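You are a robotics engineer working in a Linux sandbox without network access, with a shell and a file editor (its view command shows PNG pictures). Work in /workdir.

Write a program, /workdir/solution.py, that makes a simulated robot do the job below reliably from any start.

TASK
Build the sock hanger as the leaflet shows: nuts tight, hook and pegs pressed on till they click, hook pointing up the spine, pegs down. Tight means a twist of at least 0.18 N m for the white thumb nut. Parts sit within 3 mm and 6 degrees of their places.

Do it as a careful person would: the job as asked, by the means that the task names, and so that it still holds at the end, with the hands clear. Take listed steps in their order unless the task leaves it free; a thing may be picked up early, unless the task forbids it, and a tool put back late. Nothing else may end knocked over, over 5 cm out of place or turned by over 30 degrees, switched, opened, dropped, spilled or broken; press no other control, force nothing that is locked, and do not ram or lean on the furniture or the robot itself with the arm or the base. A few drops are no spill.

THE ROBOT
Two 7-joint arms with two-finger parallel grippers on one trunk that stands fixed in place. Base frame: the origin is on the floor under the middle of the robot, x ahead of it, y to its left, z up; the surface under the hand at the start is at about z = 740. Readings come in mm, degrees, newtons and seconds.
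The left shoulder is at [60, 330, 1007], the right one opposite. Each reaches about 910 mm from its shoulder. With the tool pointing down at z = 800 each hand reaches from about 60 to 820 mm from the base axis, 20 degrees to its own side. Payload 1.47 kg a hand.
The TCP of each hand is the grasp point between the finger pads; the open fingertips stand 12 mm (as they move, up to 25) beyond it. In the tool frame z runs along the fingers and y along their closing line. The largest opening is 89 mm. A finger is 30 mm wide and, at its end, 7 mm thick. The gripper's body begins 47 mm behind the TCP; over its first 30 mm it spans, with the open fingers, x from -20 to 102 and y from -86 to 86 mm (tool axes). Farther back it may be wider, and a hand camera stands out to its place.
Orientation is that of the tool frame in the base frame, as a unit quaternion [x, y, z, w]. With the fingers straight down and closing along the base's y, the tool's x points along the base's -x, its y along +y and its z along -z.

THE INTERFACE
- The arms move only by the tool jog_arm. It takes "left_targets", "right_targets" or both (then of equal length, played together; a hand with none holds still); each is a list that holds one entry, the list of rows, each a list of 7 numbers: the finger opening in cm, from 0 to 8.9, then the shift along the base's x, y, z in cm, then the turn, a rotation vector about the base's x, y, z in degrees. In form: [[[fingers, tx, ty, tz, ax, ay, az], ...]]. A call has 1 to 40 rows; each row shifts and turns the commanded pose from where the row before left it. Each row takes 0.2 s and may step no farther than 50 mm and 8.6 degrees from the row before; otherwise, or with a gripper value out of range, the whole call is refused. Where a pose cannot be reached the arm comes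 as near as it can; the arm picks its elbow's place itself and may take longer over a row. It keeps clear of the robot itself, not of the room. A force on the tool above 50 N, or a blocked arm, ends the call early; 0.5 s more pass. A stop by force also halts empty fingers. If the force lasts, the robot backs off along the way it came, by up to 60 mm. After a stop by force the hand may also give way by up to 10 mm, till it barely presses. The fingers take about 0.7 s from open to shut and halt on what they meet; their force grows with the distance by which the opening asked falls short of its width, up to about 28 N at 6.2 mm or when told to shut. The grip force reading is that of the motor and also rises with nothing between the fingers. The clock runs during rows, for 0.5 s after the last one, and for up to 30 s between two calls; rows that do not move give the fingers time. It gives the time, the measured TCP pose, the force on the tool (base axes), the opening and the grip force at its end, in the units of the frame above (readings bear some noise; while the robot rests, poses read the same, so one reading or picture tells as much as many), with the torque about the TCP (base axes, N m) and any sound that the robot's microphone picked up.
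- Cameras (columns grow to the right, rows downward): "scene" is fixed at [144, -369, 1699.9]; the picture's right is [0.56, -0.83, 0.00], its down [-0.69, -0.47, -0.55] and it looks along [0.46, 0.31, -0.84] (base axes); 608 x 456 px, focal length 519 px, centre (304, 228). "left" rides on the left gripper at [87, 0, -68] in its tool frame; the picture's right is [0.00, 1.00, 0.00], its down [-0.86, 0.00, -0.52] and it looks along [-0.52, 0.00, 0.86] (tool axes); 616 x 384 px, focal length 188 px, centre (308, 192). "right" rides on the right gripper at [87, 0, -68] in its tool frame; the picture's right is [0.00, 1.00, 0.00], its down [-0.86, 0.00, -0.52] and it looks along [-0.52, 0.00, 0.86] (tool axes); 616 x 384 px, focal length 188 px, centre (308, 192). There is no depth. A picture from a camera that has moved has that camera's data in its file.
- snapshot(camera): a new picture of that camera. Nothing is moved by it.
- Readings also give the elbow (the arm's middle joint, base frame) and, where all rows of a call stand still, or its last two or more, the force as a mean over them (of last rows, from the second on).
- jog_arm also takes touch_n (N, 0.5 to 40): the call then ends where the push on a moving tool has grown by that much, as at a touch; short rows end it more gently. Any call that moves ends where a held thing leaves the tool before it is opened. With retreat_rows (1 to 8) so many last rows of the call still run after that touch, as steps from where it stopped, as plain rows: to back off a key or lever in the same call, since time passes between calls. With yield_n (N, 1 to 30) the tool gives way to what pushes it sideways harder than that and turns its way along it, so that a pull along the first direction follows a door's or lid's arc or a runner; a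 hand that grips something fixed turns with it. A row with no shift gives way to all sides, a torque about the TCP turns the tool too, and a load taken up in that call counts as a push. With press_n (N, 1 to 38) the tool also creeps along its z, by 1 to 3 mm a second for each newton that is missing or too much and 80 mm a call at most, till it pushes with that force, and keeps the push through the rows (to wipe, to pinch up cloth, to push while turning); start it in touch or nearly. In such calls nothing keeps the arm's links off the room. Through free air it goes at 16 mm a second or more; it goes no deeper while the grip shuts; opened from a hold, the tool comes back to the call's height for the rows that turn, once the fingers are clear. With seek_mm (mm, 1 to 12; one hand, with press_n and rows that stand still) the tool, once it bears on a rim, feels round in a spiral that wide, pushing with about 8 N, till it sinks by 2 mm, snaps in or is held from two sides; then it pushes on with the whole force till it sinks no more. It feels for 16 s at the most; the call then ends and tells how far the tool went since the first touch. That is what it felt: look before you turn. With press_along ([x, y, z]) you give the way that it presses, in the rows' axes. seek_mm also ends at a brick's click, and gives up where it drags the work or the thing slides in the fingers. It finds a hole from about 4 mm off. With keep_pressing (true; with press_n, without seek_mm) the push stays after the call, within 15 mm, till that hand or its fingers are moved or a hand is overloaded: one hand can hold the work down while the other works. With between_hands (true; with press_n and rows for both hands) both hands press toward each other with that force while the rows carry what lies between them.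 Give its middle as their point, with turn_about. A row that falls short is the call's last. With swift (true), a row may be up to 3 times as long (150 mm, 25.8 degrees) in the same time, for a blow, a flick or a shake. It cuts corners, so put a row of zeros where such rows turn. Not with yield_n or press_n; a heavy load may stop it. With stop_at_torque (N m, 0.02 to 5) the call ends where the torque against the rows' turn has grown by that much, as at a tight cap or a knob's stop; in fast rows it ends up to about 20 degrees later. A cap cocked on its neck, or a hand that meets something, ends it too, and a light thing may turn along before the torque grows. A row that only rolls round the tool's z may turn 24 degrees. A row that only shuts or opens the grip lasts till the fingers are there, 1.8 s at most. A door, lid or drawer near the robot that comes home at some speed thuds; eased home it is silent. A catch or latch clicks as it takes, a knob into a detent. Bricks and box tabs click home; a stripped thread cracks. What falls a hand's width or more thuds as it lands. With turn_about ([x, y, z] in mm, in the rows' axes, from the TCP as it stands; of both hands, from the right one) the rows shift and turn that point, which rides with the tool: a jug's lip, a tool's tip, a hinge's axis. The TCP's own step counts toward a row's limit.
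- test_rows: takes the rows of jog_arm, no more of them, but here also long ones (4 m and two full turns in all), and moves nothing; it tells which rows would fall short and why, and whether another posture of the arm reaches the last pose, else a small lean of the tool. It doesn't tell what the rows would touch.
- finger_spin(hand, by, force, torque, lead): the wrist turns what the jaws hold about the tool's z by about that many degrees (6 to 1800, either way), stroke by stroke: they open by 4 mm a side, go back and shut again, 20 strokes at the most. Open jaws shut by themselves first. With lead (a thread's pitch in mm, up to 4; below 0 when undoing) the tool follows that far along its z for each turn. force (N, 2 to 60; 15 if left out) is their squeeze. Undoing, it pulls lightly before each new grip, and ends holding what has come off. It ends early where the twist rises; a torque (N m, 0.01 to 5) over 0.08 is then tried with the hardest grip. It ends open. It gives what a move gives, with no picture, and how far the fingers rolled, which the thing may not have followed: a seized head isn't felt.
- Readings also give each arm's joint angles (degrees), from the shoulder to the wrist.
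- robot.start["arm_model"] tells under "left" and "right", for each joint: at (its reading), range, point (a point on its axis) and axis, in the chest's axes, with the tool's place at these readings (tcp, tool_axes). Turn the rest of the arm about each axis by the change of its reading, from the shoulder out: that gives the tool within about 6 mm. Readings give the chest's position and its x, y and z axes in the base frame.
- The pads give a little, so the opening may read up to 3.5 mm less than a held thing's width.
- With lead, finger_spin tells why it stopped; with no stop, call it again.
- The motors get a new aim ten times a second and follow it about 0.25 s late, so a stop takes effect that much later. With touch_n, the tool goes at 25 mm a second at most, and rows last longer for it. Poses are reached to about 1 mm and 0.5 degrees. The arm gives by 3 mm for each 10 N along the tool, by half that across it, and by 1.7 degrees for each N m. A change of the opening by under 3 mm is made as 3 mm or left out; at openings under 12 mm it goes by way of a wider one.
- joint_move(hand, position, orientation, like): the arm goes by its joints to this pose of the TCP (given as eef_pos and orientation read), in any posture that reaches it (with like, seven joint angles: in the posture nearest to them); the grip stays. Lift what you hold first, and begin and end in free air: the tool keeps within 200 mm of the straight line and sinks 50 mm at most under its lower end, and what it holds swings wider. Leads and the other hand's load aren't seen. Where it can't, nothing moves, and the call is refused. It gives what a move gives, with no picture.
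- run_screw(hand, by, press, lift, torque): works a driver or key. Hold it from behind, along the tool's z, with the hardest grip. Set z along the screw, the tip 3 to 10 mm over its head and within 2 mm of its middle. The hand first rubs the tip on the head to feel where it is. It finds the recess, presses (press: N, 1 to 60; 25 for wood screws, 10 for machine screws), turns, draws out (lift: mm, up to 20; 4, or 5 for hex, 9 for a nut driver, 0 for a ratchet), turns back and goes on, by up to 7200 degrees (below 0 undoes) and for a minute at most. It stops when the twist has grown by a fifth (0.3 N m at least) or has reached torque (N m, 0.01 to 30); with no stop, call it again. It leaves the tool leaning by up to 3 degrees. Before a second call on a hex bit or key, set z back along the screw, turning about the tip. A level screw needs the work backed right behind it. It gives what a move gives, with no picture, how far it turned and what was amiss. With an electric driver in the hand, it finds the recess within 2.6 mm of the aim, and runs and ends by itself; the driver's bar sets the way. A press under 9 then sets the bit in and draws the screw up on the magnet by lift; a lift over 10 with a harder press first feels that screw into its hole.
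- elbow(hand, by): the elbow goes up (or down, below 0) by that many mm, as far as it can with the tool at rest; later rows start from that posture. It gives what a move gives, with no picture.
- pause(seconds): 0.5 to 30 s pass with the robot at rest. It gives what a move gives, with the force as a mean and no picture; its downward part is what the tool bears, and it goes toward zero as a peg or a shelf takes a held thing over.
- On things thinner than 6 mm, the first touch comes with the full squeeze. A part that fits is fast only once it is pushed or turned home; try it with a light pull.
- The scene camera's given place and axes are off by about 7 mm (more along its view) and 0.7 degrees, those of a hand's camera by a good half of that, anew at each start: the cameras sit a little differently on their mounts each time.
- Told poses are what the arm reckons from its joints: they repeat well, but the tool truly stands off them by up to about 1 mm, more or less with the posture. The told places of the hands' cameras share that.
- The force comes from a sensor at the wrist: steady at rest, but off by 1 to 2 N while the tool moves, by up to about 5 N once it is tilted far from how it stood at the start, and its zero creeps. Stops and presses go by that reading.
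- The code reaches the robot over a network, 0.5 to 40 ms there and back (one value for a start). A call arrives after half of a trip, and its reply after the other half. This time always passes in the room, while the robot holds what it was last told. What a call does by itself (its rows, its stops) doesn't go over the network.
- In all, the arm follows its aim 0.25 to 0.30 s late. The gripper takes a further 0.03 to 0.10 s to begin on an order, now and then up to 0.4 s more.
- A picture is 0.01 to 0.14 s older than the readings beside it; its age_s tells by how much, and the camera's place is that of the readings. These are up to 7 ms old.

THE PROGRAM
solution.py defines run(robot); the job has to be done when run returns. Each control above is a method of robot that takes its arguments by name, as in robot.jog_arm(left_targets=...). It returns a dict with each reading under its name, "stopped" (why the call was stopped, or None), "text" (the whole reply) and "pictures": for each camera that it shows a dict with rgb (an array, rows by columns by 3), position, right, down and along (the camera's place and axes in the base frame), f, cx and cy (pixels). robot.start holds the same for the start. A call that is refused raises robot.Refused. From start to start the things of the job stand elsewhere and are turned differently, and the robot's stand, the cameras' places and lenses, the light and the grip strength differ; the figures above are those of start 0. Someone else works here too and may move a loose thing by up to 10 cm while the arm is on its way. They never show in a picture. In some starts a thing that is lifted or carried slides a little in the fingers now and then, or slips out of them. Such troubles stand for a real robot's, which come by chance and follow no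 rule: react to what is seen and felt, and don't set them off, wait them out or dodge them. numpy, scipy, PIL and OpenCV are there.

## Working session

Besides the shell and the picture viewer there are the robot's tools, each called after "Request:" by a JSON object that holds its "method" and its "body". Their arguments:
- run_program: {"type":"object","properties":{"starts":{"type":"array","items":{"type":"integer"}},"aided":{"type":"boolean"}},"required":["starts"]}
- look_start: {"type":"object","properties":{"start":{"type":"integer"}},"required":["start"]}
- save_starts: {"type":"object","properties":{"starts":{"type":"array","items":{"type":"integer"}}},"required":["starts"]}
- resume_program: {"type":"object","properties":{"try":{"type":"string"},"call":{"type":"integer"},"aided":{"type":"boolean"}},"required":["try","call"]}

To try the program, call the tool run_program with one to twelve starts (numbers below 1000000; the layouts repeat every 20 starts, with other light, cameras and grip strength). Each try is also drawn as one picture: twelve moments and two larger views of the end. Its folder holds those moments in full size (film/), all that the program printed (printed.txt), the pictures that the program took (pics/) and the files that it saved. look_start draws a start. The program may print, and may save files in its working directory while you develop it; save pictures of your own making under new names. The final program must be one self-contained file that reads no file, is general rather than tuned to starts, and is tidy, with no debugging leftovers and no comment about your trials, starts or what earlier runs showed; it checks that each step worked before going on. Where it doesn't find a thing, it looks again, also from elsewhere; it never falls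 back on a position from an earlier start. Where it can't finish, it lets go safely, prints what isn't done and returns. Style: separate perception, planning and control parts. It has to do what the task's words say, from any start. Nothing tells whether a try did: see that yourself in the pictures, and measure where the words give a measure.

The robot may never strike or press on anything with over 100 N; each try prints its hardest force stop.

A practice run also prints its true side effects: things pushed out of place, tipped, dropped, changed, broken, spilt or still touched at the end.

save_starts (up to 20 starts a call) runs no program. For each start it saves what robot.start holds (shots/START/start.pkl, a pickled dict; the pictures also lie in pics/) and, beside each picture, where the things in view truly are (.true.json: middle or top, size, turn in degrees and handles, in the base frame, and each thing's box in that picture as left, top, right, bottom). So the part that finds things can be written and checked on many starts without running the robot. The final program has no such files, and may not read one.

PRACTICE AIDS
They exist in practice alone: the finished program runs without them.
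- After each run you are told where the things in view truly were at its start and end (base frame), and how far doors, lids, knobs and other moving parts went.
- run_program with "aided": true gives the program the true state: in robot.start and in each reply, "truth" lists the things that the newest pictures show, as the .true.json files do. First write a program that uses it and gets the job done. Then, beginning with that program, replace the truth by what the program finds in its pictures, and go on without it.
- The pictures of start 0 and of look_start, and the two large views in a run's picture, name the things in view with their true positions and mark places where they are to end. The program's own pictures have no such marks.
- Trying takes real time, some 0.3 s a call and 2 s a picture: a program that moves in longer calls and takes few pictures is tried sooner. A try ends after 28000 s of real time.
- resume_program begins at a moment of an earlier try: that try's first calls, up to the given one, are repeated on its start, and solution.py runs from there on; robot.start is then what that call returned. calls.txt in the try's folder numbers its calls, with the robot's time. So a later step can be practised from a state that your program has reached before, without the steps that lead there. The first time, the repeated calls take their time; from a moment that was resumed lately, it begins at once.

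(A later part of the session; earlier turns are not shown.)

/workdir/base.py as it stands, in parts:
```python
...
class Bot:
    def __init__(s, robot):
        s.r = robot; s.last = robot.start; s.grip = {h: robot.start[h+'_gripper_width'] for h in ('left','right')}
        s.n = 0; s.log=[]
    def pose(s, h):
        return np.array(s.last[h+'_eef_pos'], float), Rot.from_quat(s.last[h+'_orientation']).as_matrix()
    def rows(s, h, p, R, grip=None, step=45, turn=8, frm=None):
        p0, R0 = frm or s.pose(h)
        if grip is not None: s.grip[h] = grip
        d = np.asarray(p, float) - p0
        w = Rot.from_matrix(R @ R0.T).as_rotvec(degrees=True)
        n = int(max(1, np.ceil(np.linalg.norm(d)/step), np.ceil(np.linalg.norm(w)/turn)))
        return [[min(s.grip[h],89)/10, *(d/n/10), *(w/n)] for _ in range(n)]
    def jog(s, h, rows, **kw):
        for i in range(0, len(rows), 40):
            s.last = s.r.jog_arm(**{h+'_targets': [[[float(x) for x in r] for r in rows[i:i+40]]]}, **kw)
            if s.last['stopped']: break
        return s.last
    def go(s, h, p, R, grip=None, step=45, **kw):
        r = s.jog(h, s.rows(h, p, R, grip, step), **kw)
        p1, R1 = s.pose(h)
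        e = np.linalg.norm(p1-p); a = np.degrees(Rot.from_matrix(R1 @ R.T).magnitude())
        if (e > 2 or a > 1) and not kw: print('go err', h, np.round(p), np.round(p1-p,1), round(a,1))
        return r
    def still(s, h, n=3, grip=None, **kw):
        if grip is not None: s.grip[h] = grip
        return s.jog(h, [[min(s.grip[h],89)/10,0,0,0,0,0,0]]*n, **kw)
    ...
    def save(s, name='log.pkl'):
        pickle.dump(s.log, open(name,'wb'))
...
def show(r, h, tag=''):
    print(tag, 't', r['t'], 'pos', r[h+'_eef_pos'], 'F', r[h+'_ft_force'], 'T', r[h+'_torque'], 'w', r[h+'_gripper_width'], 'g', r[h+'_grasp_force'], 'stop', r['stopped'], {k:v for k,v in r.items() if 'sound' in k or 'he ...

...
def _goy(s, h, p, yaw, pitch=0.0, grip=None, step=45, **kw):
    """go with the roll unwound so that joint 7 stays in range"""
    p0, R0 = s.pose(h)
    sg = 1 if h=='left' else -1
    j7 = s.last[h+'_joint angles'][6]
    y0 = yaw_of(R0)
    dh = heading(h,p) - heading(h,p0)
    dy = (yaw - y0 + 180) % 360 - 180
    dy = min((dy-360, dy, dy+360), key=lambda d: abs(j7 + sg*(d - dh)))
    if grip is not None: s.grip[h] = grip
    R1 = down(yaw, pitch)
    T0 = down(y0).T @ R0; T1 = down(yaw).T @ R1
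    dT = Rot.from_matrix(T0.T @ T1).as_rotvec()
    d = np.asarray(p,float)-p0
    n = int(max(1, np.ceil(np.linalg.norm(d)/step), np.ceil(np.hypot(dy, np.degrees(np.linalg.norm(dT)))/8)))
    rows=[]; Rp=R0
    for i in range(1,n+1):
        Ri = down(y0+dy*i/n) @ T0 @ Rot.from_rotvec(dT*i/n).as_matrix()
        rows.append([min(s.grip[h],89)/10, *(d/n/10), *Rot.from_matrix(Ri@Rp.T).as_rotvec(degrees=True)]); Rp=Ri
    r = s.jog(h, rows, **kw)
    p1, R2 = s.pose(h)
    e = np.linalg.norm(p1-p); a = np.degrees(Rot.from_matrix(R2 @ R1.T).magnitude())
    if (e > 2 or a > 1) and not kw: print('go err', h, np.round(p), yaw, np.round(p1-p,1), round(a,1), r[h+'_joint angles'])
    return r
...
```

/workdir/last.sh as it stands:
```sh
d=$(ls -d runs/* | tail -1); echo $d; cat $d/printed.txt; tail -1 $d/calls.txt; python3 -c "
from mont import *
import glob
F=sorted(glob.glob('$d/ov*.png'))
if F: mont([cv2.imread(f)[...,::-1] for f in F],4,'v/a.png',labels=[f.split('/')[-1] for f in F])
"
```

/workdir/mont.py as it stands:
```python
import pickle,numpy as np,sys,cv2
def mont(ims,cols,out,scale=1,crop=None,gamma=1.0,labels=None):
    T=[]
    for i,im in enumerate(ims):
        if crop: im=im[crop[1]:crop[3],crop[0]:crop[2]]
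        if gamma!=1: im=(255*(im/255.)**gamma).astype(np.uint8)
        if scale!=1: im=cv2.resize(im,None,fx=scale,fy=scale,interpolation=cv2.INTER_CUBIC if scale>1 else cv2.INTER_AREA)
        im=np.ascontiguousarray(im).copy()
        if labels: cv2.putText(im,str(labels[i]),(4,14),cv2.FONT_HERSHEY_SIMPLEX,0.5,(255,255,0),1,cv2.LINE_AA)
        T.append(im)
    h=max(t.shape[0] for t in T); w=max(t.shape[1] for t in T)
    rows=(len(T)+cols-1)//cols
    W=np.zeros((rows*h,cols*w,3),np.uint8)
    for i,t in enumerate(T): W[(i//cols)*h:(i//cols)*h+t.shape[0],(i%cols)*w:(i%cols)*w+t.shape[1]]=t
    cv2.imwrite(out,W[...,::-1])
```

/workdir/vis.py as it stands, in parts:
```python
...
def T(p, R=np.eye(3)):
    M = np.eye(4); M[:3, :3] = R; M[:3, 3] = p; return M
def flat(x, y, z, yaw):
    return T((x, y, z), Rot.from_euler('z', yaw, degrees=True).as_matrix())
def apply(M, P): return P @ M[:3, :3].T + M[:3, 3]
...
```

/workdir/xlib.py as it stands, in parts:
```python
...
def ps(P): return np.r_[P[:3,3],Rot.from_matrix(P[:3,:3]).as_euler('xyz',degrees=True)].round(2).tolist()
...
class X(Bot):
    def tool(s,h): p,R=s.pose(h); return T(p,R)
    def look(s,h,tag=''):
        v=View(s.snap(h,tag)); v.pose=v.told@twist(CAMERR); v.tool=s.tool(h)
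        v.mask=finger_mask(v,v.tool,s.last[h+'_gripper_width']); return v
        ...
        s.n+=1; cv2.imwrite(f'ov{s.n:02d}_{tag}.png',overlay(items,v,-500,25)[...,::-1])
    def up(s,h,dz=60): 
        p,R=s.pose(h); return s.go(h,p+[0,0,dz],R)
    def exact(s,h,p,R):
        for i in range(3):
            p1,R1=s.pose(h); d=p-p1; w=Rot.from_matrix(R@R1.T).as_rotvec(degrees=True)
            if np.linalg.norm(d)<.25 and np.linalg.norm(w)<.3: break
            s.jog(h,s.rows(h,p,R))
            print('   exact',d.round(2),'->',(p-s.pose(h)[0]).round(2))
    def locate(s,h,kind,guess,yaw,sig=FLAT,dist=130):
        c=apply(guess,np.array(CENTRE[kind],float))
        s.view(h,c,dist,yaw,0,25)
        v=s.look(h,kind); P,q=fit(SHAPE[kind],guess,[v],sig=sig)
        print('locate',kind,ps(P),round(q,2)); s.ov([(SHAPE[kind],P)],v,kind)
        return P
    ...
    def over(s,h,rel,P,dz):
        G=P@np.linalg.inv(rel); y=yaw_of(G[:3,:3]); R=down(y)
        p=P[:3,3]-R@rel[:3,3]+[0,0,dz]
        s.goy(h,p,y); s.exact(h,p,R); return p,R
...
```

Request:
{"method": "run_program", "body": {"starts": [0], "aided": true}}

```text
start 0: the program ran to its end; ended at 68 s after 64 calls; force stops 0; side effects: none; picture: runs/006_start0/film.png
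truly, at the start (base frame, mm): white hanger spine middle [680.0, 2.0, 763.0], turned -13.0 degrees; short teal bar middle [693.0, 455.0, 756.0], turned 148.0 degrees; long teal bar middle [653.0, 326.0, 757.0], turned -2.0 degrees; white thumb nut middle [679.0, 144.0, 759.0], turned 124.0 degrees; pink hanger peg middle [767.0, -69.0, 756.0], turned 58.0 degrees; pink hanger peg middle [627.0, -310.0, 756.0], turned 63.0 degrees; pink hanger peg middle [623.0, -400.0, 746.0], turned 80.0 degrees; pink hanger peg middle [734.0, -345.0, 746.0], turned 106.0 degrees; white thumb nut middle [537.0, 191.0, 759.0], turned -104.0 degrees; pink hanger peg middle [639.0, -121.0, 756.0], turned 84.0 degrees; pink hanger peg middle [743.0, -279.0, 756.0], turned -84.0 degrees; pink hanger peg middle [450.0, -156.0, 746.0], turned 8.0 degrees; pink hanger peg middle [545.0, -303.0, 756.0], turned -30.0 degrees; pink hanger peg middle [524.0, -125.0, 756.0], turned -34.0 degrees; pink hanger peg middle [523.0, -218.0, 756.0], turned -54.0 degrees; white hanger hook middle [490.0, 125.0, 758.0], turned -79.0 degrees
truly, at the end (base frame, mm): white hanger spine middle [680.0, 2.0, 763.0], turned -13.0 degrees; short teal bar middle [693.0, 455.0, 756.0], turned 148.0 degrees; long teal bar middle [653.0, 326.0, 757.0], turned -2.0 degrees; white thumb nut middle [679.0, 144.0, 759.0], turned 124.0 degrees; pink hanger peg middle [767.0, -69.0, 756.0], turned 58.0 degrees; pink hanger peg middle [627.0, -310.0, 756.0], turned 63.0 degrees; pink hanger peg middle [623.0, -400.0, 746.0], turned 80.0 degrees; pink hanger peg middle [734.0, -345.0, 746.0], turned 106.0 degrees; white thumb nut middle [537.0, 191.0, 759.0], turned -104.0 degrees; pink hanger peg middle [639.0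, -121.0, 756.0], turned 84.0 degrees; pink hanger peg middle [743.0, -279.0, 756.0], turned -84.0 degrees; pink hanger peg middle [450.0, -156.0, 746.0], turned 8.0 degrees; pink hanger peg middle [545.0, -303.0, 756.0], turned -30.0 degrees; pink hanger peg middle [524.0, -125.0, 756.0], turned -34.0 degrees; pink hanger peg middle [523.0, -218.0, 756.0], turned -54.0 degrees; white hanger hook middle [490.0, 125.0, 758.0], turned -79.0 degrees
.  0.3 0. ] n=1                         32.7 [ 0.   0.7 -0.5] [0.   0.   0.11]
 mv [0.  0.3 0. ] n=1                         33.5 [ 0.   0.3 -0.4] [0. 0. 0.]
 mv [ 0.  -0.3  0. ] n=1                      34.2 [ 0.   0.6 -0.5] [0. 0. 0.]
 mv [ 0.  -0.3  0. ] n=1                      34.9 [ 0.   0.9 -0.4] [0. 0. 0.]
 mv [ 0.  -0.3  0. ] n=1                      35.6 [-0.1 -0.5 -0.4] [0. 0. 0.]
 mv [ 0.  -0.3  0. ] n=1                      36.3 [-0.1  0.  -0.5] [0. 0. 0.]
 mv [ 0.  -0.3  0. ] n=1                      37.0 [-0.1  0.3 -0.5] [0. 0. 0.]
 mv [ 0.  0. -2.] n=1                         37.7 [-0.3  0.6 -0.7] [0. 0. 0.]
 mv [ 0.  0. -2.] n=1                         38.5 [-0.4  0.5 -0.7] [0. 0. 0.]
 mv [ 0.  0. -2.] n=1                         39.2 [ 0.1  0.6 -1.1] [0. 0. 0.]
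 mv [ 0.  0. -2.] n=1                         40.0 [ 0.2  0.3 -1.1] [0. 0. 0.]
 mv [ 0.  0. -2.] n=1                         40.7 [0.1 0.2 0. ] [0. 0. 0.]
 mv [ 0.  0. -2.] n=1                         41.5 [ 0.1  0.2 -0.5] [0. 0. 0.]
 mv [0. 0. 2.] n=1                            42.2 [ 0.   0.3 -0.3] [ 0.   -0.11  0.  ]
 mv [0. 0. 2.] n=1                            42.9 [ 0.1  0.3 -0.4] [ 0.   -0.11  0.  ]
 mv [0. 0. 2.] n=1                            43.6 [ 0.1  0.6 -0.3] [0. 0. 0.]
 mv [ 0.  0. 20.] n=4                         44.9 [ 0.   0.  -0.1] [0. 0. 0.]
 mv [  0.   0. -20.] n=10                     47.4 [-0.1  0.5 -0.5] [0. 0. 0.]
   pause                                      48.4 [-0.1  0.5 -0.2] [0. 0. 0.]
 mv [ 0.  0. 20.] n=4                         49.7 [-0.1  0.2 -0.3] [ 0.   -0.11  0.  ]
 mv [  0.   0. -20.] n=10                     52.2 [ 0.1 -0.1 -0.6] [0. 0. 0.]
   pause                                      53.3 [ 0.1  0.  -0.5] [0. 0. 0.]
 mv [ 0.  0. 20.] n=4                         54.6 [ 0.2  0.3 -0.1] [ 0.   -0.11  0.  ]
 mv [  0.   0. -20.] n=10                     57.1 [ 0.1  0.2 -0.6] [0. 0. 0.]
   pause                                      58.1 [ 0.2  0.2 -0.2] [0. 0. 0.]
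 mv [ 0.  0. 10.] n=4                         59.4 [ 0.3  0.4 -0.3] [-0.11 -0.11  0.  ]
 mv [  0.   0. -10.] n=10                     61.9 [-0.2  0.3 -0.4] [0. 0. 0.]
   pause                                      62.9 [-0.2  0.3 -0.4] [0. 0. 0.]
 mv [ 0.  0. 10.] n=4                         64.2 [ 0.3  0.  -0.5] [-0.11 -0.11  0.  ]
 mv [  0.   0. -10.] n=10                     66.7 [ 0.1  0.3 -0.3] [0. 0. 0.]
   pause                                      67.8 [ 0.1  0.3 -0.3] [0. 0. 0.]
```

```bash
cd /workdir; bash last.sh | head -60
```

```text
runs/006_start0
 mv [ 200.  -50. -230.] n=7                   2.7 [-0.1  0.2  0.2] [0. 0. 0.]
   pause                                      3.7 [0.  0.  0.4] [0. 0. 0.]
   pause                                      4.7 [0.  0.  0.4] [0. 0. 0.]
   pause                                      7.2 [0.  0.1 0.3] [0. 0. 0.]
 mv [0. 0. 0.] n=1                            8.7 [-0.2  0.2 -0.7] [0. 0. 0.]
 mv [0. 0. 0.] n=3                            9.8 [-0.2  0.1 -0.7] [0. 0. 0.]
 mv [  0.   0. -40.] n=1                      10.7 [-0.4  0.8 -1. ] [0.   0.11 0.11]
   pause                                      11.7 [-0.2  0.6 -0.5] [0. 0. 0.]
   pause                                      12.7 [-0.2  0.6 -0.6] [0. 0. 0.]
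 mv [40.  0.  0.] n=1                         13.5 [-0.5  0.6 -1. ] [0. 0. 0.]
   pause                                      14.5 [-0.3  0.5 -0.5] [0. 0. 0.]
   pause                                      15.5 [-0.3  0.5 -0.5] [0. 0. 0.]
 mv [ 0. 40.  0.] n=1                         16.2 [-1.6 -1.6 -1.4] [-0.23  0.   -0.23]
   pause                                      17.2 [ 0.4  0.  -0.6] [0.   0.   0.11]
   pause                                      18.3 [ 0.4  0.1 -0.5] [0.   0.   0.11]
 mv [-40. -40.   0.] n=2                      19.3 [-0.4  0.4 -0.7] [0. 0. 0.]
   pause                                      20.3 [-0.1  0.6 -0.8] [0. 0. 0.]
   pause                                      21.3 [-0.1  0.7 -0.7] [0. 0. 0.]
 mv [0.3 0.  0. ] n=1                         22.0 [-0.4  0.6 -0.7] [0. 0. 0.]
 mv [0.3 0.  0. ] n=1                         22.8 [-0.7  0.6 -0.7] [0. 0. 0.]
 mv [0.3 0.  0. ] n=1                         23.5 [ 0.6  0.4 -0.3] [0. 0. 0.]
 mv [0.3 0.  0. ] n=1                         24.2 [ 0.2  0.4 -0.4] [0. 0. 0.]
 mv [0.3 0.  0. ] n=1                         24.9 [-0.1  0.4 -0.4] [0. 0. 0.]
 mv [0.3 0.  0. ] n=1                         25.6 [-0.4  0.4 -0.4] [0. 0. 0.]
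 mv [-0.3  0.   0. ] n=1                      26.3 [-0.1  0.4 -0.4] [0. 0. 0.]
 mv [-0.3  0.   0. ] n=1                      27.0 [ 0.2  0.4 -0.4] [0. 0. 0.]
 mv [-0.3  0.   0. ] n=1                      27.8 [ 0.5  0.4 -0.4] [0. 0. 0.]
 mv [-0.3  0.   0. ] n=1                      28.5 [ 0.8  0.4 -0.4] [0. 0. 0.]
 mv [-0.3  0.   0. ] n=1                      29.2 [ 0.  -0.5 -0.4] [0. 0. 0.]
 mv [-0.3  0.   0. ] n=1                      29.9 [-0.3  0.5 -0.3] [0. 0. 0.]
 mv [0.  0.3 0. ] n=1                         30.6 [-0.2  0.  -0.2] [0. 0. 0.]
 mv [0.  0.3 0. ] n=1                         31.3 [-0.2 -0.2 -0.2] [0. 0. 0.]
 mv [0.  0.3 0. ] n=1                         32.0 [-0.2 -0.5 -0.2] [0. 0. 0.]
 mv [0.  0.3 0. ] n=1                         32.7 [ 0.   0.7 -0.5] [0.   0.   0.11]
 mv [0.  0.3 0. ] n=1                         33.5 [ 0.   0.3 -0.4] [0. 0. 0.]
 mv [ 0.  -0.3  0. ] n=1                      34.2 [ 0.   0.6 -0.5] [0. 0. 0.]
 mv [ 0.  -0.3  0. ] n=1                      34.9 [ 0.   0.9 -0.4] [0. 0. 0.]
 mv [ 0.  -0.3  0. ] n=1                      35.6 [-0.1 -0.5 -0.4] [0. 0. 0.]
 mv [ 0.  -0.3  0. ] n=1                      36.3 [-0.1  0.  -0.5] [0. 0. 0.]
 mv [ 0.  -0.3  0. ] n=1                      37.0 [-0.1  0.3 -0.5] [0. 0. 0.]
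 mv [ 0.  0. -2.] n=1                         37.7 [-0.3  0.6 -0.7] [0. 0. 0.]
 mv [ 0.  0. -2.] n=1                         38.5 [-0.4  0.5 -0.7] [0. 0. 0.]
 mv [ 0.  0. -2.] n=1                         39.2 [ 0.1  0.6 -1.1] [0. 0. 0.]
 mv [ 0.  0. -2.] n=1                         40.0 [ 0.2  0.3 -1.1] [0. 0. 0.]
 mv [ 0.  0. -2.] n=1                         40.7 [0.1 0.2 0. ] [0. 0. 0.]
 mv [ 0.  0. -2.] n=1                         41.5 [ 0.1  0.2 -0.5] [0. 0. 0.]
 mv [0. 0. 2.] n=1                            42.2 [ 0.   0.3 -0.3] [ 0.   -0.11  0.  ]
 mv [0. 0. 2.] n=1                            42.9 [ 0.1  0.3 -0.4] [ 0.   -0.11  0.  ]
 mv [0. 0. 2.] n=1                            43.6 [ 0.1  0.6 -0.3] [0. 0. 0.]
 mv [ 0.  0. 20.] n=4                         44.9 [ 0.   0.  -0.1] [0. 0. 0.]
 mv [  0.   0. -20.] n=10                     47.4 [-0.1  0.5 -0.5] [0. 0. 0.]
   pause                                      48.4 [-0.1  0.5 -0.2] [0. 0. 0.]
 mv [ 0.  0. 20.] n=4                         49.7 [-0.1  0.2 -0.3] [ 0.   -0.11  0.  ]
 mv [  0.   0. -20.] n=10                     52.2 [ 0.1 -0.1 -0.6] [0. 0. 0.]
   pause                                      53.3 [ 0.1  0.  -0.5] [0. 0. 0.]
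 mv [ 0.  0. 20.] n=4                         54.6 [ 0.2  0.3 -0.1] [ 0.   -0.11  0.  ]
 mv [  0.   0. -20.] n=10                     57.1 [ 0.1  0.2 -0.6] [0. 0. 0.]
   pause                                      58.1 [ 0.2  0.2 -0.2] [0. 0. 0.]
 mv [ 0.  0. 10.] n=4                         59.4 [ 0.3  0.4 -0.3] [-0.11 -0.11  0.  ]
```

```bash
cd /workdir; sed -n 55,68p runs/005_start0/calls.txt
python3 - <<'EOF'
import re
s=open('/workdir/base.py').read()
s=s.replace("        s.n = 0; s.log=[]","        s.n = 0; s.log=[]; s.cmd={h:s.pose(h) for h in ('left','right')}")
s=s.replace("p0, R0 = frm or s.pose(h)","p0, R0 = frm or s.cmd[h]")
s=s.replace("""            if s.last['stopped']: break""","""            p,R=s.cmd[h]
            for r in rows[i:i+40]: p=p+np.array(r[1:4])*10; R=Rot.from_rotvec(r[4:],degrees=True).as_matrix()@R
            s.cmd[h]=(p,R)
            if s.last['stopped'] or 'press_n' in kw or 'yield_n' in kw: s.cmd[h]=s.pose(h)
            if s.last['stopped']: break""")
s=s.replace("""    p0, R0 = s.pose(h)
    sg""","""    p0, R0 = s.cmd[h]
    sg""")
open('/workdir/base.py','w').write(s)
s=open('/workdir/xlib.py').read()
a=s.index("    def up(s"); b=s.index("    def locate(")
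s=s[:a]+'''    def up(s,h,dz=60): 
        p,R=s.cmd[h]; r=s.go(h,p+[0,0,dz],R,step=30,swift=False); s.still(h,1)
        if np.linalg.norm(s.pose(h)[0]-s.cmd[h][0])>1.3: print('resync',(s.pose(h)[0]-s.cmd[h][0]).round(1)); s.cmd[h]=s.pose(h)
        return r
    def exact(s,h,p,R):
        s.still(h,1)
        e=s.pose(h)[0]-p
        if np.linalg.norm(e)>1: print('   off',e.round(1))
'''+s[b:]
open('/workdir/xlib.py','w').write(s)
EOF
cat > exp.py <<'EOF'
def run(robot):
    b = X(robot); h='left'; b.grip[h]=0
    S=flat(625.29,44.27,750,-90.32); G=S@T((0,-63,0))
    rel=T((0.04,0.94,33.49),Rot.from_euler('xyz',[179.88,0.02,-0.06],degrees=True).as_matrix())
    print(ps(G))
    for dx,dy in ((0,0),(-.7,0),(.7,0),(-1.4,0),(0,.7),(0,-.7),(0,-1.4),(0,1.4)):
        p,R=b.over(h,rel,T((dx,dy,0))@G,25)
        r=b.go(h,p-[0,0,12],R,step=1,touch_n=2.5)
        print((dx,dy),'hole at',(apply(b.tool(h),rel[:3,3])-G[:3,3]).round(2)); show(r,h,'   ')
        b.go(h,p,R,step=3)
    b.look(h)
    p,R=b.over(h,rel,T((2,2,0))@G,23)
    r=b.still(h,5,press_n=6,seek_mm=4); print(r['text'][-400:]); show(r,h,'seek')
    print('hole at',(apply(b.tool(h),rel[:3,3])-G[:3,3]).round(2))
    b.still(h,1,grip=32); b.up(h,60)
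    b.locate(h,'long',G,180,dist=150)
    b.save()
EOF
cat base.py vis.py xlib.py exp.py > solution.py
```

```text
55 67.1 s jog_arm
56 67.1 s snapshot
57 70.9 s jog_arm
58 71.6 s jog_arm
59 72.3 s jog_arm
60 73.1 s jog_arm
61 73.1 s snapshot
62 74.0 s jog_arm
63 74.7 s jog_arm
64 75.4 s jog_arm
65 76.1 s jog_arm
66 76.8 s jog_arm
67 77.5 s jog_arm
68 78.3 s jog_arm
```

```bash
cd /workdir && ls && cat base.py && cat vis.py
```

```text
base.py
dimfit.py
exp.py
fit0.pkl
last.sh
mont.py
pics
rect.py
runs
shots
solution.py
start0
v
vis.py
xlib.py
import numpy as np, pickle, cv2
from scipy.spatial.transform import Rotation as Rot

def down(yaw=0.0, pitch=0.0):
    """tool pointing down; yaw about z; pitch>0 leans the fingers towards the camera side"""
    R0 = np.diag([-1.0, 1.0, -1.0])
    return Rot.from_euler('z', yaw, degrees=True).as_matrix() @ R0 @ Rot.from_euler('y', pitch, degrees=True).as_matrix()

CAM_P = np.array([87.0, 0, -68])
CAM_R = np.array([[0, 1, 0], [-0.856, 0, -0.517], [-0.517, 0, 0.856]]).T

class Bot:
    def __init__(s, robot):
        s.r = robot; s.last = robot.start; s.grip = {h: robot.start[h+'_gripper_width'] for h in ('left','right')}
        s.n = 0; s.log=[]; s.cmd={h:s.pose(h) for h in ('left','right')}
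    def pose(s, h):
        return np.array(s.last[h+'_eef_pos'], float), Rot.from_quat(s.last[h+'_orientation']).as_matrix()
    def rows(s, h, p, R, grip=None, step=45, turn=8, frm=None):
        p0, R0 = frm or s.cmd[h]
        if grip is not None: s.grip[h] = grip
        d = np.asarray(p, float) - p0
        w = Rot.from_matrix(R @ R0.T).as_rotvec(degrees=True)
        n = int(max(1, np.ceil(np.linalg.norm(d)/step), np.ceil(np.linalg.norm(w)/turn)))
        return [[min(s.grip[h],89)/10, *(d/n/10), *(w/n)] for _ in range(n)]
    def jog(s, h, rows, **kw):
        for i in range(0, len(rows), 40):
            s.last = s.r.jog_arm(**{h+'_targets': [[[float(x) for x in r] for r in rows[i:i+40]]]}, **kw)
            p,R=s.cmd[h]
            for r in rows[i:i+40]: p=p+np.array(r[1:4])*10; R=Rot.from_rotvec(r[4:],degrees=True).as_matrix()@R
            s.cmd[h]=(p,R)
            if s.last['stopped'] or 'press_n' in kw or 'yield_n' in kw: s.cmd[h]=s.pose(h)
            if s.last['stopped']: break
        return s.last
    def go(s, h, p, R, grip=None, step=45, **kw):
        r = s.jog(h, s.rows(h, p, R, grip, step), **kw)
        p1, R1 = s.pose(h)
        e = np.linalg.norm(p1-p); a = np.degrees(Rot.from_matrix(R1 @ R.T).magnitude())
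        if (e > 2 or a > 1) and not kw: print('go err', h, np.round(p), np.round(p1-p,1), round(a,1))
        return r
    def still(s, h, n=3, grip=None, **kw):
        if grip is not None: s.grip[h] = grip
        return s.jog(h, [[min(s.grip[h],89)/10,0,0,0,0,0,0]]*n, **kw)
    def snap(s, cam, tag=''):
        r = s.r.snapshot(camera=cam)
        p = r['pictures'][cam]
        d = dict(p); d['tag']=tag; d['cam']=cam; d['truth']=r.get('truth')
        d['read']={k:v for k,v in s.last.items() if k not in('pictures','text','truth','arm_model')}
        s.log.append(d)
        return p
    def save(s, name='log.pkl'):
        pickle.dump(s.log, open(name,'wb'))
    def cam_to(s, h, target, dist, yaw, pitch, **kw):
        R = down(yaw, pitch)
        axis = R @ CAM_R[:,2]
        p = np.asarray(target,float) - axis*dist - R @ CAM_P
        return s.go(h, p, R, **kw)
def show(r, h, tag=''):
    print(tag, 't', r['t'], 'pos', r[h+'_eef_pos'], 'F', r[h+'_ft_force'], 'T', r[h+'_torque'], 'w', r[h+'_gripper_width'], 'g', r[h+'_grasp_force'], 'stop', r['stopped'], {k:v for k,v in r.items() if 'sound' in k or 'hear' in k})

SH = {'left': np.array([60, 330.]), 'right': np.array([60, -330.])}
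def heading(h, p):
    d = np.asarray(p)[:2] - SH[h]; return np.degrees(np.arctan2(d[1], d[0]))
def yaw_of(R):
    return np.degrees(np.arctan2(-R[0,1], R[1,1]))
def _goy(s, h, p, yaw, pitch=0.0, grip=None, step=45, **kw):
    """go with the roll unwound so that joint 7 stays in range"""
    p0, R0 = s.cmd[h]
    sg = 1 if h=='left' else -1
    j7 = s.last[h+'_joint angles'][6]
    y0 = yaw_of(R0)
    dh = heading(h,p) - heading(h,p0)
    dy = (yaw - y0 + 180) % 360 - 180
    dy = min((dy-360, dy, dy+360), key=lambda d: abs(j7 + sg*(d - dh)))
    if grip is not None: s.grip[h] = grip
    R1 = down(yaw, pitch)
    T0 = down(y0).T @ R0; T1 = down(yaw).T @ R1
    dT = Rot.from_matrix(T0.T @ T1).as_rotvec()
    d = np.asarray(p,float)-p0
    n = int(max(1, np.ceil(np.linalg.norm(d)/step), np.ceil(np.hypot(dy, np.degrees(np.linalg.norm(dT)))/8)))
    rows=[]; Rp=R0
    for i in range(1,n+1):
        Ri = down(y0+dy*i/n) @ T0 @ Rot.from_rotvec(dT*i/n).as_matrix()
        rows.append([min(s.grip[h],89)/10, *(d/n/10), *Rot.from_matrix(Ri@Rp.T).as_rotvec(degrees=True)]); Rp=Ri
    r = s.jog(h, rows, **kw)
    p1, R2 = s.pose(h)
    e = np.linalg.norm(p1-p); a = np.degrees(Rot.from_matrix(R2 @ R1.T).magnitude())
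    if (e > 2 or a > 1) and not kw: print('go err', h, np.round(p), yaw, np.round(p1-p,1), round(a,1), r[h+'_joint angles'])
    return r
Bot.goy = _goy
def _view(s, h, target, dist, yaw, pitch, off=0, **kw):
    """camera dist from target; target appears off degrees above the picture's middle"""
    R = down(yaw, pitch)
    ax = R @ CAM_R @ np.array([0, -np.sin(np.radians(off)), np.cos(np.radians(off))])
    p = np.asarray(target,float) - ax*dist - R @ CAM_P
    return s.goy(h, p, yaw, pitch, **kw)
Bot.view = _view
import numpy as np, cv2
from scipy.spatial import ConvexHull
from scipy.spatial.transform import Rotation as Rot

def prism(outline, z0, z1, shade=1.0):
    o = np.asarray(outline, float)
    return np.vstack([np.c_[o, np.full(len(o), z)] for z in (z0, z1)]), shade
def box(x0, x1, y0, y1, z0, z1, shade=1.0):
    return prism([(x0, y0), (x1, y0), (x1, y1), (x0, y1)], z0, z1, shade)
def arc(x, y, r, a0=0.0, a1=360.0, n=16):
    a = np.radians(np.linspace(a0, a1, n, endpoint=abs(a1 - a0) < 360))
    return np.c_[x + r * np.cos(a), y + r * np.sin(a)]
def lathe(x, y, profile, n=16, shade=1.0):
    return np.vstack([np.c_[arc(x, y, r * (1 + 3.3 / n**2), n=n), np.full(n, z)] for r, z in profile]), shade
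def hole(x, y, r, z):
    return lathe(x, y, [(r, z - 0.5), (r, z + 0.02)], shade=0.0)
def tube(path, z, r, n=12):
    path = np.asarray(path, float)
    d = np.diff(path, axis=0); d /= np.linalg.norm(d, axis=1)[:, None]
    t = np.vstack([d[:1], d[:-1] + d[1:], d[-1:]]); t /= np.linalg.norm(t, axis=1)[:, None]
    ring = arc(0, 0, r, n=n)
    rings = [np.c_[p[0] - ring[:, 0] * q[1], p[1] + ring[:, 0] * q[0], z + ring[:, 1]] for p, q in zip(path, t)]
    return [(np.vstack(rings[i:i + 2]), 1.0) for i in range(len(d))]

class Shape:
    def __init__(self, colour, solids, spacing=1.5):
        self.colour, self.solids = colour, solids
        planes, first, shade, rows = [], [], [], []
        base = 0
        for verts, tone in solids:
            hull = ConvexHull(verts)
            eq = hull.equations
            first.append(len(planes))
            own = eq[np.unique(eq.round(3), axis=0, return_index=True)[1]]
            planes += list(own); shade += [tone] * len(own)
            for f, (tri, near) in enumerate(zip(hull.simplices, hull.neighbors)):
                for k, g in enumerate(near):
                    if g > f and eq[f, :3] @ eq[g, :3] < 0.9995:
                        i, j = np.delete(tri, k)
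                        length = np.linalg.norm(verts[i] - verts[j])
                        n = max(1, round(length / spacing))
                        rows += [(base + i, base + j, (m + .5) / n, length / n, *eq[f, :3], *eq[g, :3]) for m in range(n)]
            base += len(verts)
        self.planes, self.first, self.shade = np.array(planes), np.array(first), np.array(shade)
        self.owner = np.searchsorted(self.first, np.arange(len(planes)), 'right') - 1
        self.verts = np.vstack([v for v, _ in solids])
        rows = np.array(rows)
        self.ij, self.t = rows[:, :2].astype(int), rows[:, 2:3]
        a, b = self.verts[self.ij[:, 0]], self.verts[self.ij[:, 1]]
        self.points = a + (b - a) * self.t
        self.tangent = (b - a) / np.linalg.norm(b - a, axis=1)[:, None]
        self.length, self.n1, self.n2 = rows[:, 3], rows[:, 4:7], rows[:, 7:10]
        self.sharp = (self.n1 * self.n2).sum(1) < 0.75

    def cast(self, eye, dirs):
        """distance to the first hit and the plane hit"""
        num = -(self.planes[:, :3] @ eye + self.planes[:, 3]).astype(np.float32)
        den = dirs.astype(np.float32) @ self.planes[:, :3].T.astype(np.float32)
        den[den == 0] = 1e-9
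        t = num / den
        enter = np.where(den < 0, t, -np.inf)
        t0 = np.maximum.reduceat(enter, self.first, axis=1)
        t1 = np.minimum.reduceat(np.where(den > 0, t, np.inf), self.first, axis=1)
        t0[(t0 > t1) | (t0 < 0)] = np.inf
        solid = t0.argmin(1)
        plane = np.where(self.owner == solid[:, None], enter, -np.inf).argmax(1)
        return t0.min(1), plane

    def edges(self, eye, up):
        """visible edge samples: index, side vector (towards the darker side or the background), outline flag"""
        ray = self.points - eye
        dist = np.linalg.norm(ray, axis=1); ray /= dist[:, None]
        f1, f2 = (ray * self.n1).sum(1) < 0, (ray * self.n2).sum(1) < 0
        i = np.flatnonzero((f1 != f2) | (f1 & self.sharp))
        side = np.cross(ray[i], self.tangent[i]); size = np.linalg.norm(side, axis=1)
        i, side, size = i[size > .3], side[size > .3], size[size > .3]
        side /= size[:, None]
        eps = (0.25 / dist[i])[:, None]
        t, plane = self.cast(eye, np.vstack([ray[i] + side * eps, ray[i] - side * eps]))
        tone = self.shade[plane] * (0.4 + 0.6 * np.clip(self.planes[plane, :3] @ up, 0, 1))
        tone = np.where(np.isfinite(t), tone, -1).reshape(2, -1)
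        t = t.reshape(2, -1)
        ok = (t.min(0) > dist[i] - 1.6) & (t.min(0) < dist[i] + 3) & (np.abs(tone[0] - tone[1]) > 0.3)
        side *= np.sign(tone[1] - tone[0])[:, None]
        return i[ok], side[ok], (tone.min(0) < 0)[ok], (self.length[i] * size)[ok]

def rounded(x0, x1, y0, y1, r, n=5):
    return np.vstack([arc(x1 - r, y1 - r, r, 0, 90, n), arc(x0 + r, y1 - r, r, 90, 180, n), arc(x0 + r, y0 + r, r, 180, 270, n), arc(x1 - r, y0 + r, r, 270, 360, n)])

DIM = dict(
 spine=dict(w=11, l=78, t=4, r=6, s1=26, s2=-64, rib0=9.5, rib1=12.5, ribz=7, sr=4, sz=27, sc=1.2, py=68, pr=2.7, pz=16.5),
 bar=dict(hx=22, hy=9, hz=14, nx=11.5, nz=5, hr=4.3, by=6, bz=12, tw=6, ty=-21, tz=3, py=-15.5, pr=2.2, pz=13, half=144, p0=36, p1=132),
 peg=dict(er=6, hr=2.5, ez0=3, ez=12, sw=2, sz0=3, sz=9, sy=-26, hy=-11.7, hx0=6.1, hx1=9, bz=11, ky=-28, kx0=3.3, my=-39, mx=5.6, jy=-47, jx=5.3, ty=-56.5, tx=3.1, vy=-34.3, ry=-33.8, rr=7, rz=11.5),
 hook=dict(er=9, hr=3, ez0=4, ez=16, nw=4.5, ny=17, nz=12, nz0=4, tr=4.3, tz=4.3, cy=48, R=22.5, a0=-88, a1=202),
 nut=dict(r=13.7, h=16.5, r1=12.3, z=18))

def spine(d):
    S = [prism(rounded(-d['w'], d['w'], -d['l'], d['l'], d['r']), 0, d['t'])]
    for y in (d['s1'], d['s2']):
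        S += [box(-d['w'], d['w'], y + k * d['rib0'], y + k * d['rib1'], 2, d['ribz']) for k in (-1, 1)]
        S += [lathe(0, y, [(d['sr'], 2), (d['sr'], d['sz'] - d['sc']), (d['sr'] - d['sc'], d['sz'])])]
    return S + [lathe(0, d['py'], [(d['pr'], 2), (d['pr'], d['pz'] - 1), (d['pr'] - .8, d['pz'])], n=12)]
def bar(d, n=3):
    S = [box(-d['hx'], d['hx'], -d['hy'], d['hy'], d['nz'], d['hz']), hole(0, 0, d['hr'], d['hz'])]
    for k in (-1, 1):
        S.append(box(k * d['nx'], k * d['hx'], -d['hy'], d['hy'], 0, d['nz'] + 1))
        sec = rounded(-d['by'], d['by'], 0, d['bz'], 1.5, 2)
        S.append((np.vstack([np.c_[np.full(len(sec), k * x), sec] for x in (20, d['half'])]), 1.0))
        for x in k * np.linspace(d['p0'], d['p1'], n):
            r = 5
            S.append(prism(np.vstack([[(x - d['tw'], -4), (x + d['tw'], -4)], arc(x - d['tw'] + r, d['ty'] + r, r, 180, 270, 4), arc(x + d['tw'] - r, d['ty'] + r, r, 270, 360, 4)]), 0, d['tz']))
            S.append(lathe(x, d['py'], [(d['pr'], 2), (d['pr'], d['pz'] - .5)], n=12))
    return S
def peg(d):
    S = [lathe(0, 0, [(d['er'], d['ez0']), (d['er'], d['ez'])]), hole(0, 0, d['hr'], d['ez']), box(-d['sw'], d['sw'], d['sy'], -5, d['sz0'], d['sz'])]
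    for k in (-1, 1):
        S.append(prism([(k * d['hx0'], d['hy']), (k * d['hx1'], d['hy']), (k * d['mx'], d['my']), (k * d['kx0'], d['ky'])], 0, d['bz']))
        S.append(prism([(k * d['kx0'], d['ky']), (k * d['mx'], d['my']), (k * d['jx'], d['jy']), (k * d['tx'], d['ty']), (-k * .1, d['ty']), (-k * .1, d['vy'])], 0, d['bz']))
    return S
def hook(d):
    path = np.vstack([[(0, 15)], arc(0, d['cy'], d['R'], d['a0'], d['a1'], 13)])
    return [lathe(0, 0, [(d['er'], d['ez0']), (d['er'], d['ez'])], n=20), hole(0, 0, d['hr'], d['ez']), box(-d['nw'], d['nw'], 7, d['ny'], d['nz0'], d['nz'])] + tube(path, d['tz'], d['tr'])
def nut(d):
    return [lathe(0, 0, [(d['r'], 0), (d['r'], d['h']), (d['r1'], d['z'])], n=24)]

def T(p, R=np.eye(3)):
    M = np.eye(4); M[:3, :3] = R; M[:3, 3] = p; return M
def flat(x, y, z, yaw):
    return T((x, y, z), Rot.from_euler('z', yaw, degrees=True).as_matrix())
def apply(M, P): return P @ M[:3, :3].T + M[:3, 3]
def twist(v): return T(v[:3], Rot.from_rotvec(v[3:]).as_matrix())

class View:
    def __init__(self, pic):
        self.rgb = pic['rgb']; self.f = pic['f']; self.c = np.array([pic['cx'] - .5, pic['cy'] - .5])
        u, _, vt = np.linalg.svd(np.c_[pic['right'], pic['down'], pic['along']])
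        self.told = T(pic['position'], u @ vt)
        self.pose = self.told.copy()
        im = self.rgb.astype(np.float32)
        r, g, b = im[..., 0], im[..., 1], im[..., 2]
        self.lum = np.log(im.mean(2) + 12)
        mag = (r + b - 2 * g) / (cv2.GaussianBlur(im.sum(2), (0, 0), 3) + 30) * 4
        self.sig = dict(pink=mag, teal=-mag, white=np.log(b + 12))
        self.mask = np.ones(im.shape[:2], np.float32)
    def project(self, P):
        q = (P - self.pose[:3, 3]) @ self.pose[:3, :3]
        return self.c + self.f * q[..., :2] / q[..., 2:], q

def sample(img, uv):
    uv = uv.astype(np.float32)
    return cv2.remap(img, uv[..., 0], uv[..., 1], cv2.INTER_CUBIC, borderMode=cv2.BORDER_REPLICATE)

def match(shape, pose, view, reach):
    eye = apply(np.linalg.inv(pose), view.pose[:3, 3])
    i, side, outline, length = shape.edges(eye, pose[2, :3])
    P = apply(pose, shape.points[i])
    uv, q = view.project(P)
    h, w = view.lum.shape
    ok = (q[:, 2] > 20) & (uv[:, 0] > 3) & (uv[:, 0] < w - 4) & (uv[:, 1] > 3) & (uv[:, 1] < h - 4)
    ok[ok] = view.mask[uv[ok, 1].round().astype(int), uv[ok, 0].round().astype(int)] > 0
    if ok.sum() < 5: return None
    i, side, outline, length, P, uv, q = (a[ok] for a in (i, side, outline, length, P, uv, q))
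    tan = view.project(P + 0.1 * shape.tangent[i] @ pose[:3, :3].T)[0] - uv
    n = np.c_[-tan[:, 1], tan[:, 0]]; n /= np.linalg.norm(n, axis=1)[:, None]
    n *= np.sign(((view.project(P + 0.1 * side @ pose[:3, :3].T)[0] - uv) * n).sum(1))[:, None]
    s = np.arange(-reach - 1.5, reach + 1.51, .5)
    at = uv[:, None] + s[:, None] * n[:, None]
    prof = np.where(outline[:, None], sample(view.sig[shape.colour], at), sample(view.lum, at))
    g = prof[:, :-4] + prof[:, 1:-3] - prof[:, 3:-1] - prof[:, 4:]
    g /= 2; s = s[2:-2]
    peak = (g[:, 1:-1] >= g[:, :-2]) & (g[:, 1:-1] > g[:, 2:])
    val = np.where(peak, g[:, 1:-1], 0) * np.exp(-0.5 * (s[1:-1] / reach) ** 2)
    k = val.argmax(1) + 1; r = np.arange(len(k))
    a, b, c = g[r, k - 1], g[r, k], g[r, k + 1]
    off = s[k] + np.clip(0.25 * (a - c) / np.minimum(a - 2 * b + c, -1e-6), -.25, .25)
    strength = np.where(val.max(1) > 0, b, 0)
    px = np.minimum(length * view.f / q[:, 2], 2)
    grad = view.f / q[:, 2:] * np.c_[n, -(n * q[:, :2]).sum(1) / q[:, 2]]
    return dict(i=i, P=P, q=q, uv=uv, n=n, off=off, w=np.clip((strength - .04) / .2, 0, 1), px=px, grad=grad, outline=outline)

def overlay(items, view, s=4, pad=12):
    ms = [m for m in (match(sh, po, view, 1.5) for sh, po in items) if m]
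    if not ms: return np.zeros((10, 10, 3), np.uint8)
    uv = np.vstack([m['uv'] for m in ms])
    x0, y0 = np.maximum(uv.min(0) - pad, 0).astype(int); x1, y1 = (uv.max(0) + pad).astype(int)
    im = (255 * (view.rgb[y0:y1, x0:x1] / 255.) ** .65).astype(np.uint8)
    if s < 0: s = -s / max(im.shape[:2])
    im = cv2.resize(im, None, fx=s, fy=s, interpolation=cv2.INTER_CUBIC)
    for m in ms:
        for p, o, w, ol in zip(m['uv'], m['off'], m['w'], m['outline']):
            c = ((0, 255, 0) if ol else (0, 200, 255)) if w > .2 and abs(o) < .8 else (255, 0, 0)
            cv2.circle(im, tuple((((p - (x0, y0) + .5) * s - .5) * 8).round().astype(int)), 9, c, -1, cv2.LINE_AA, 3)
    return im
```

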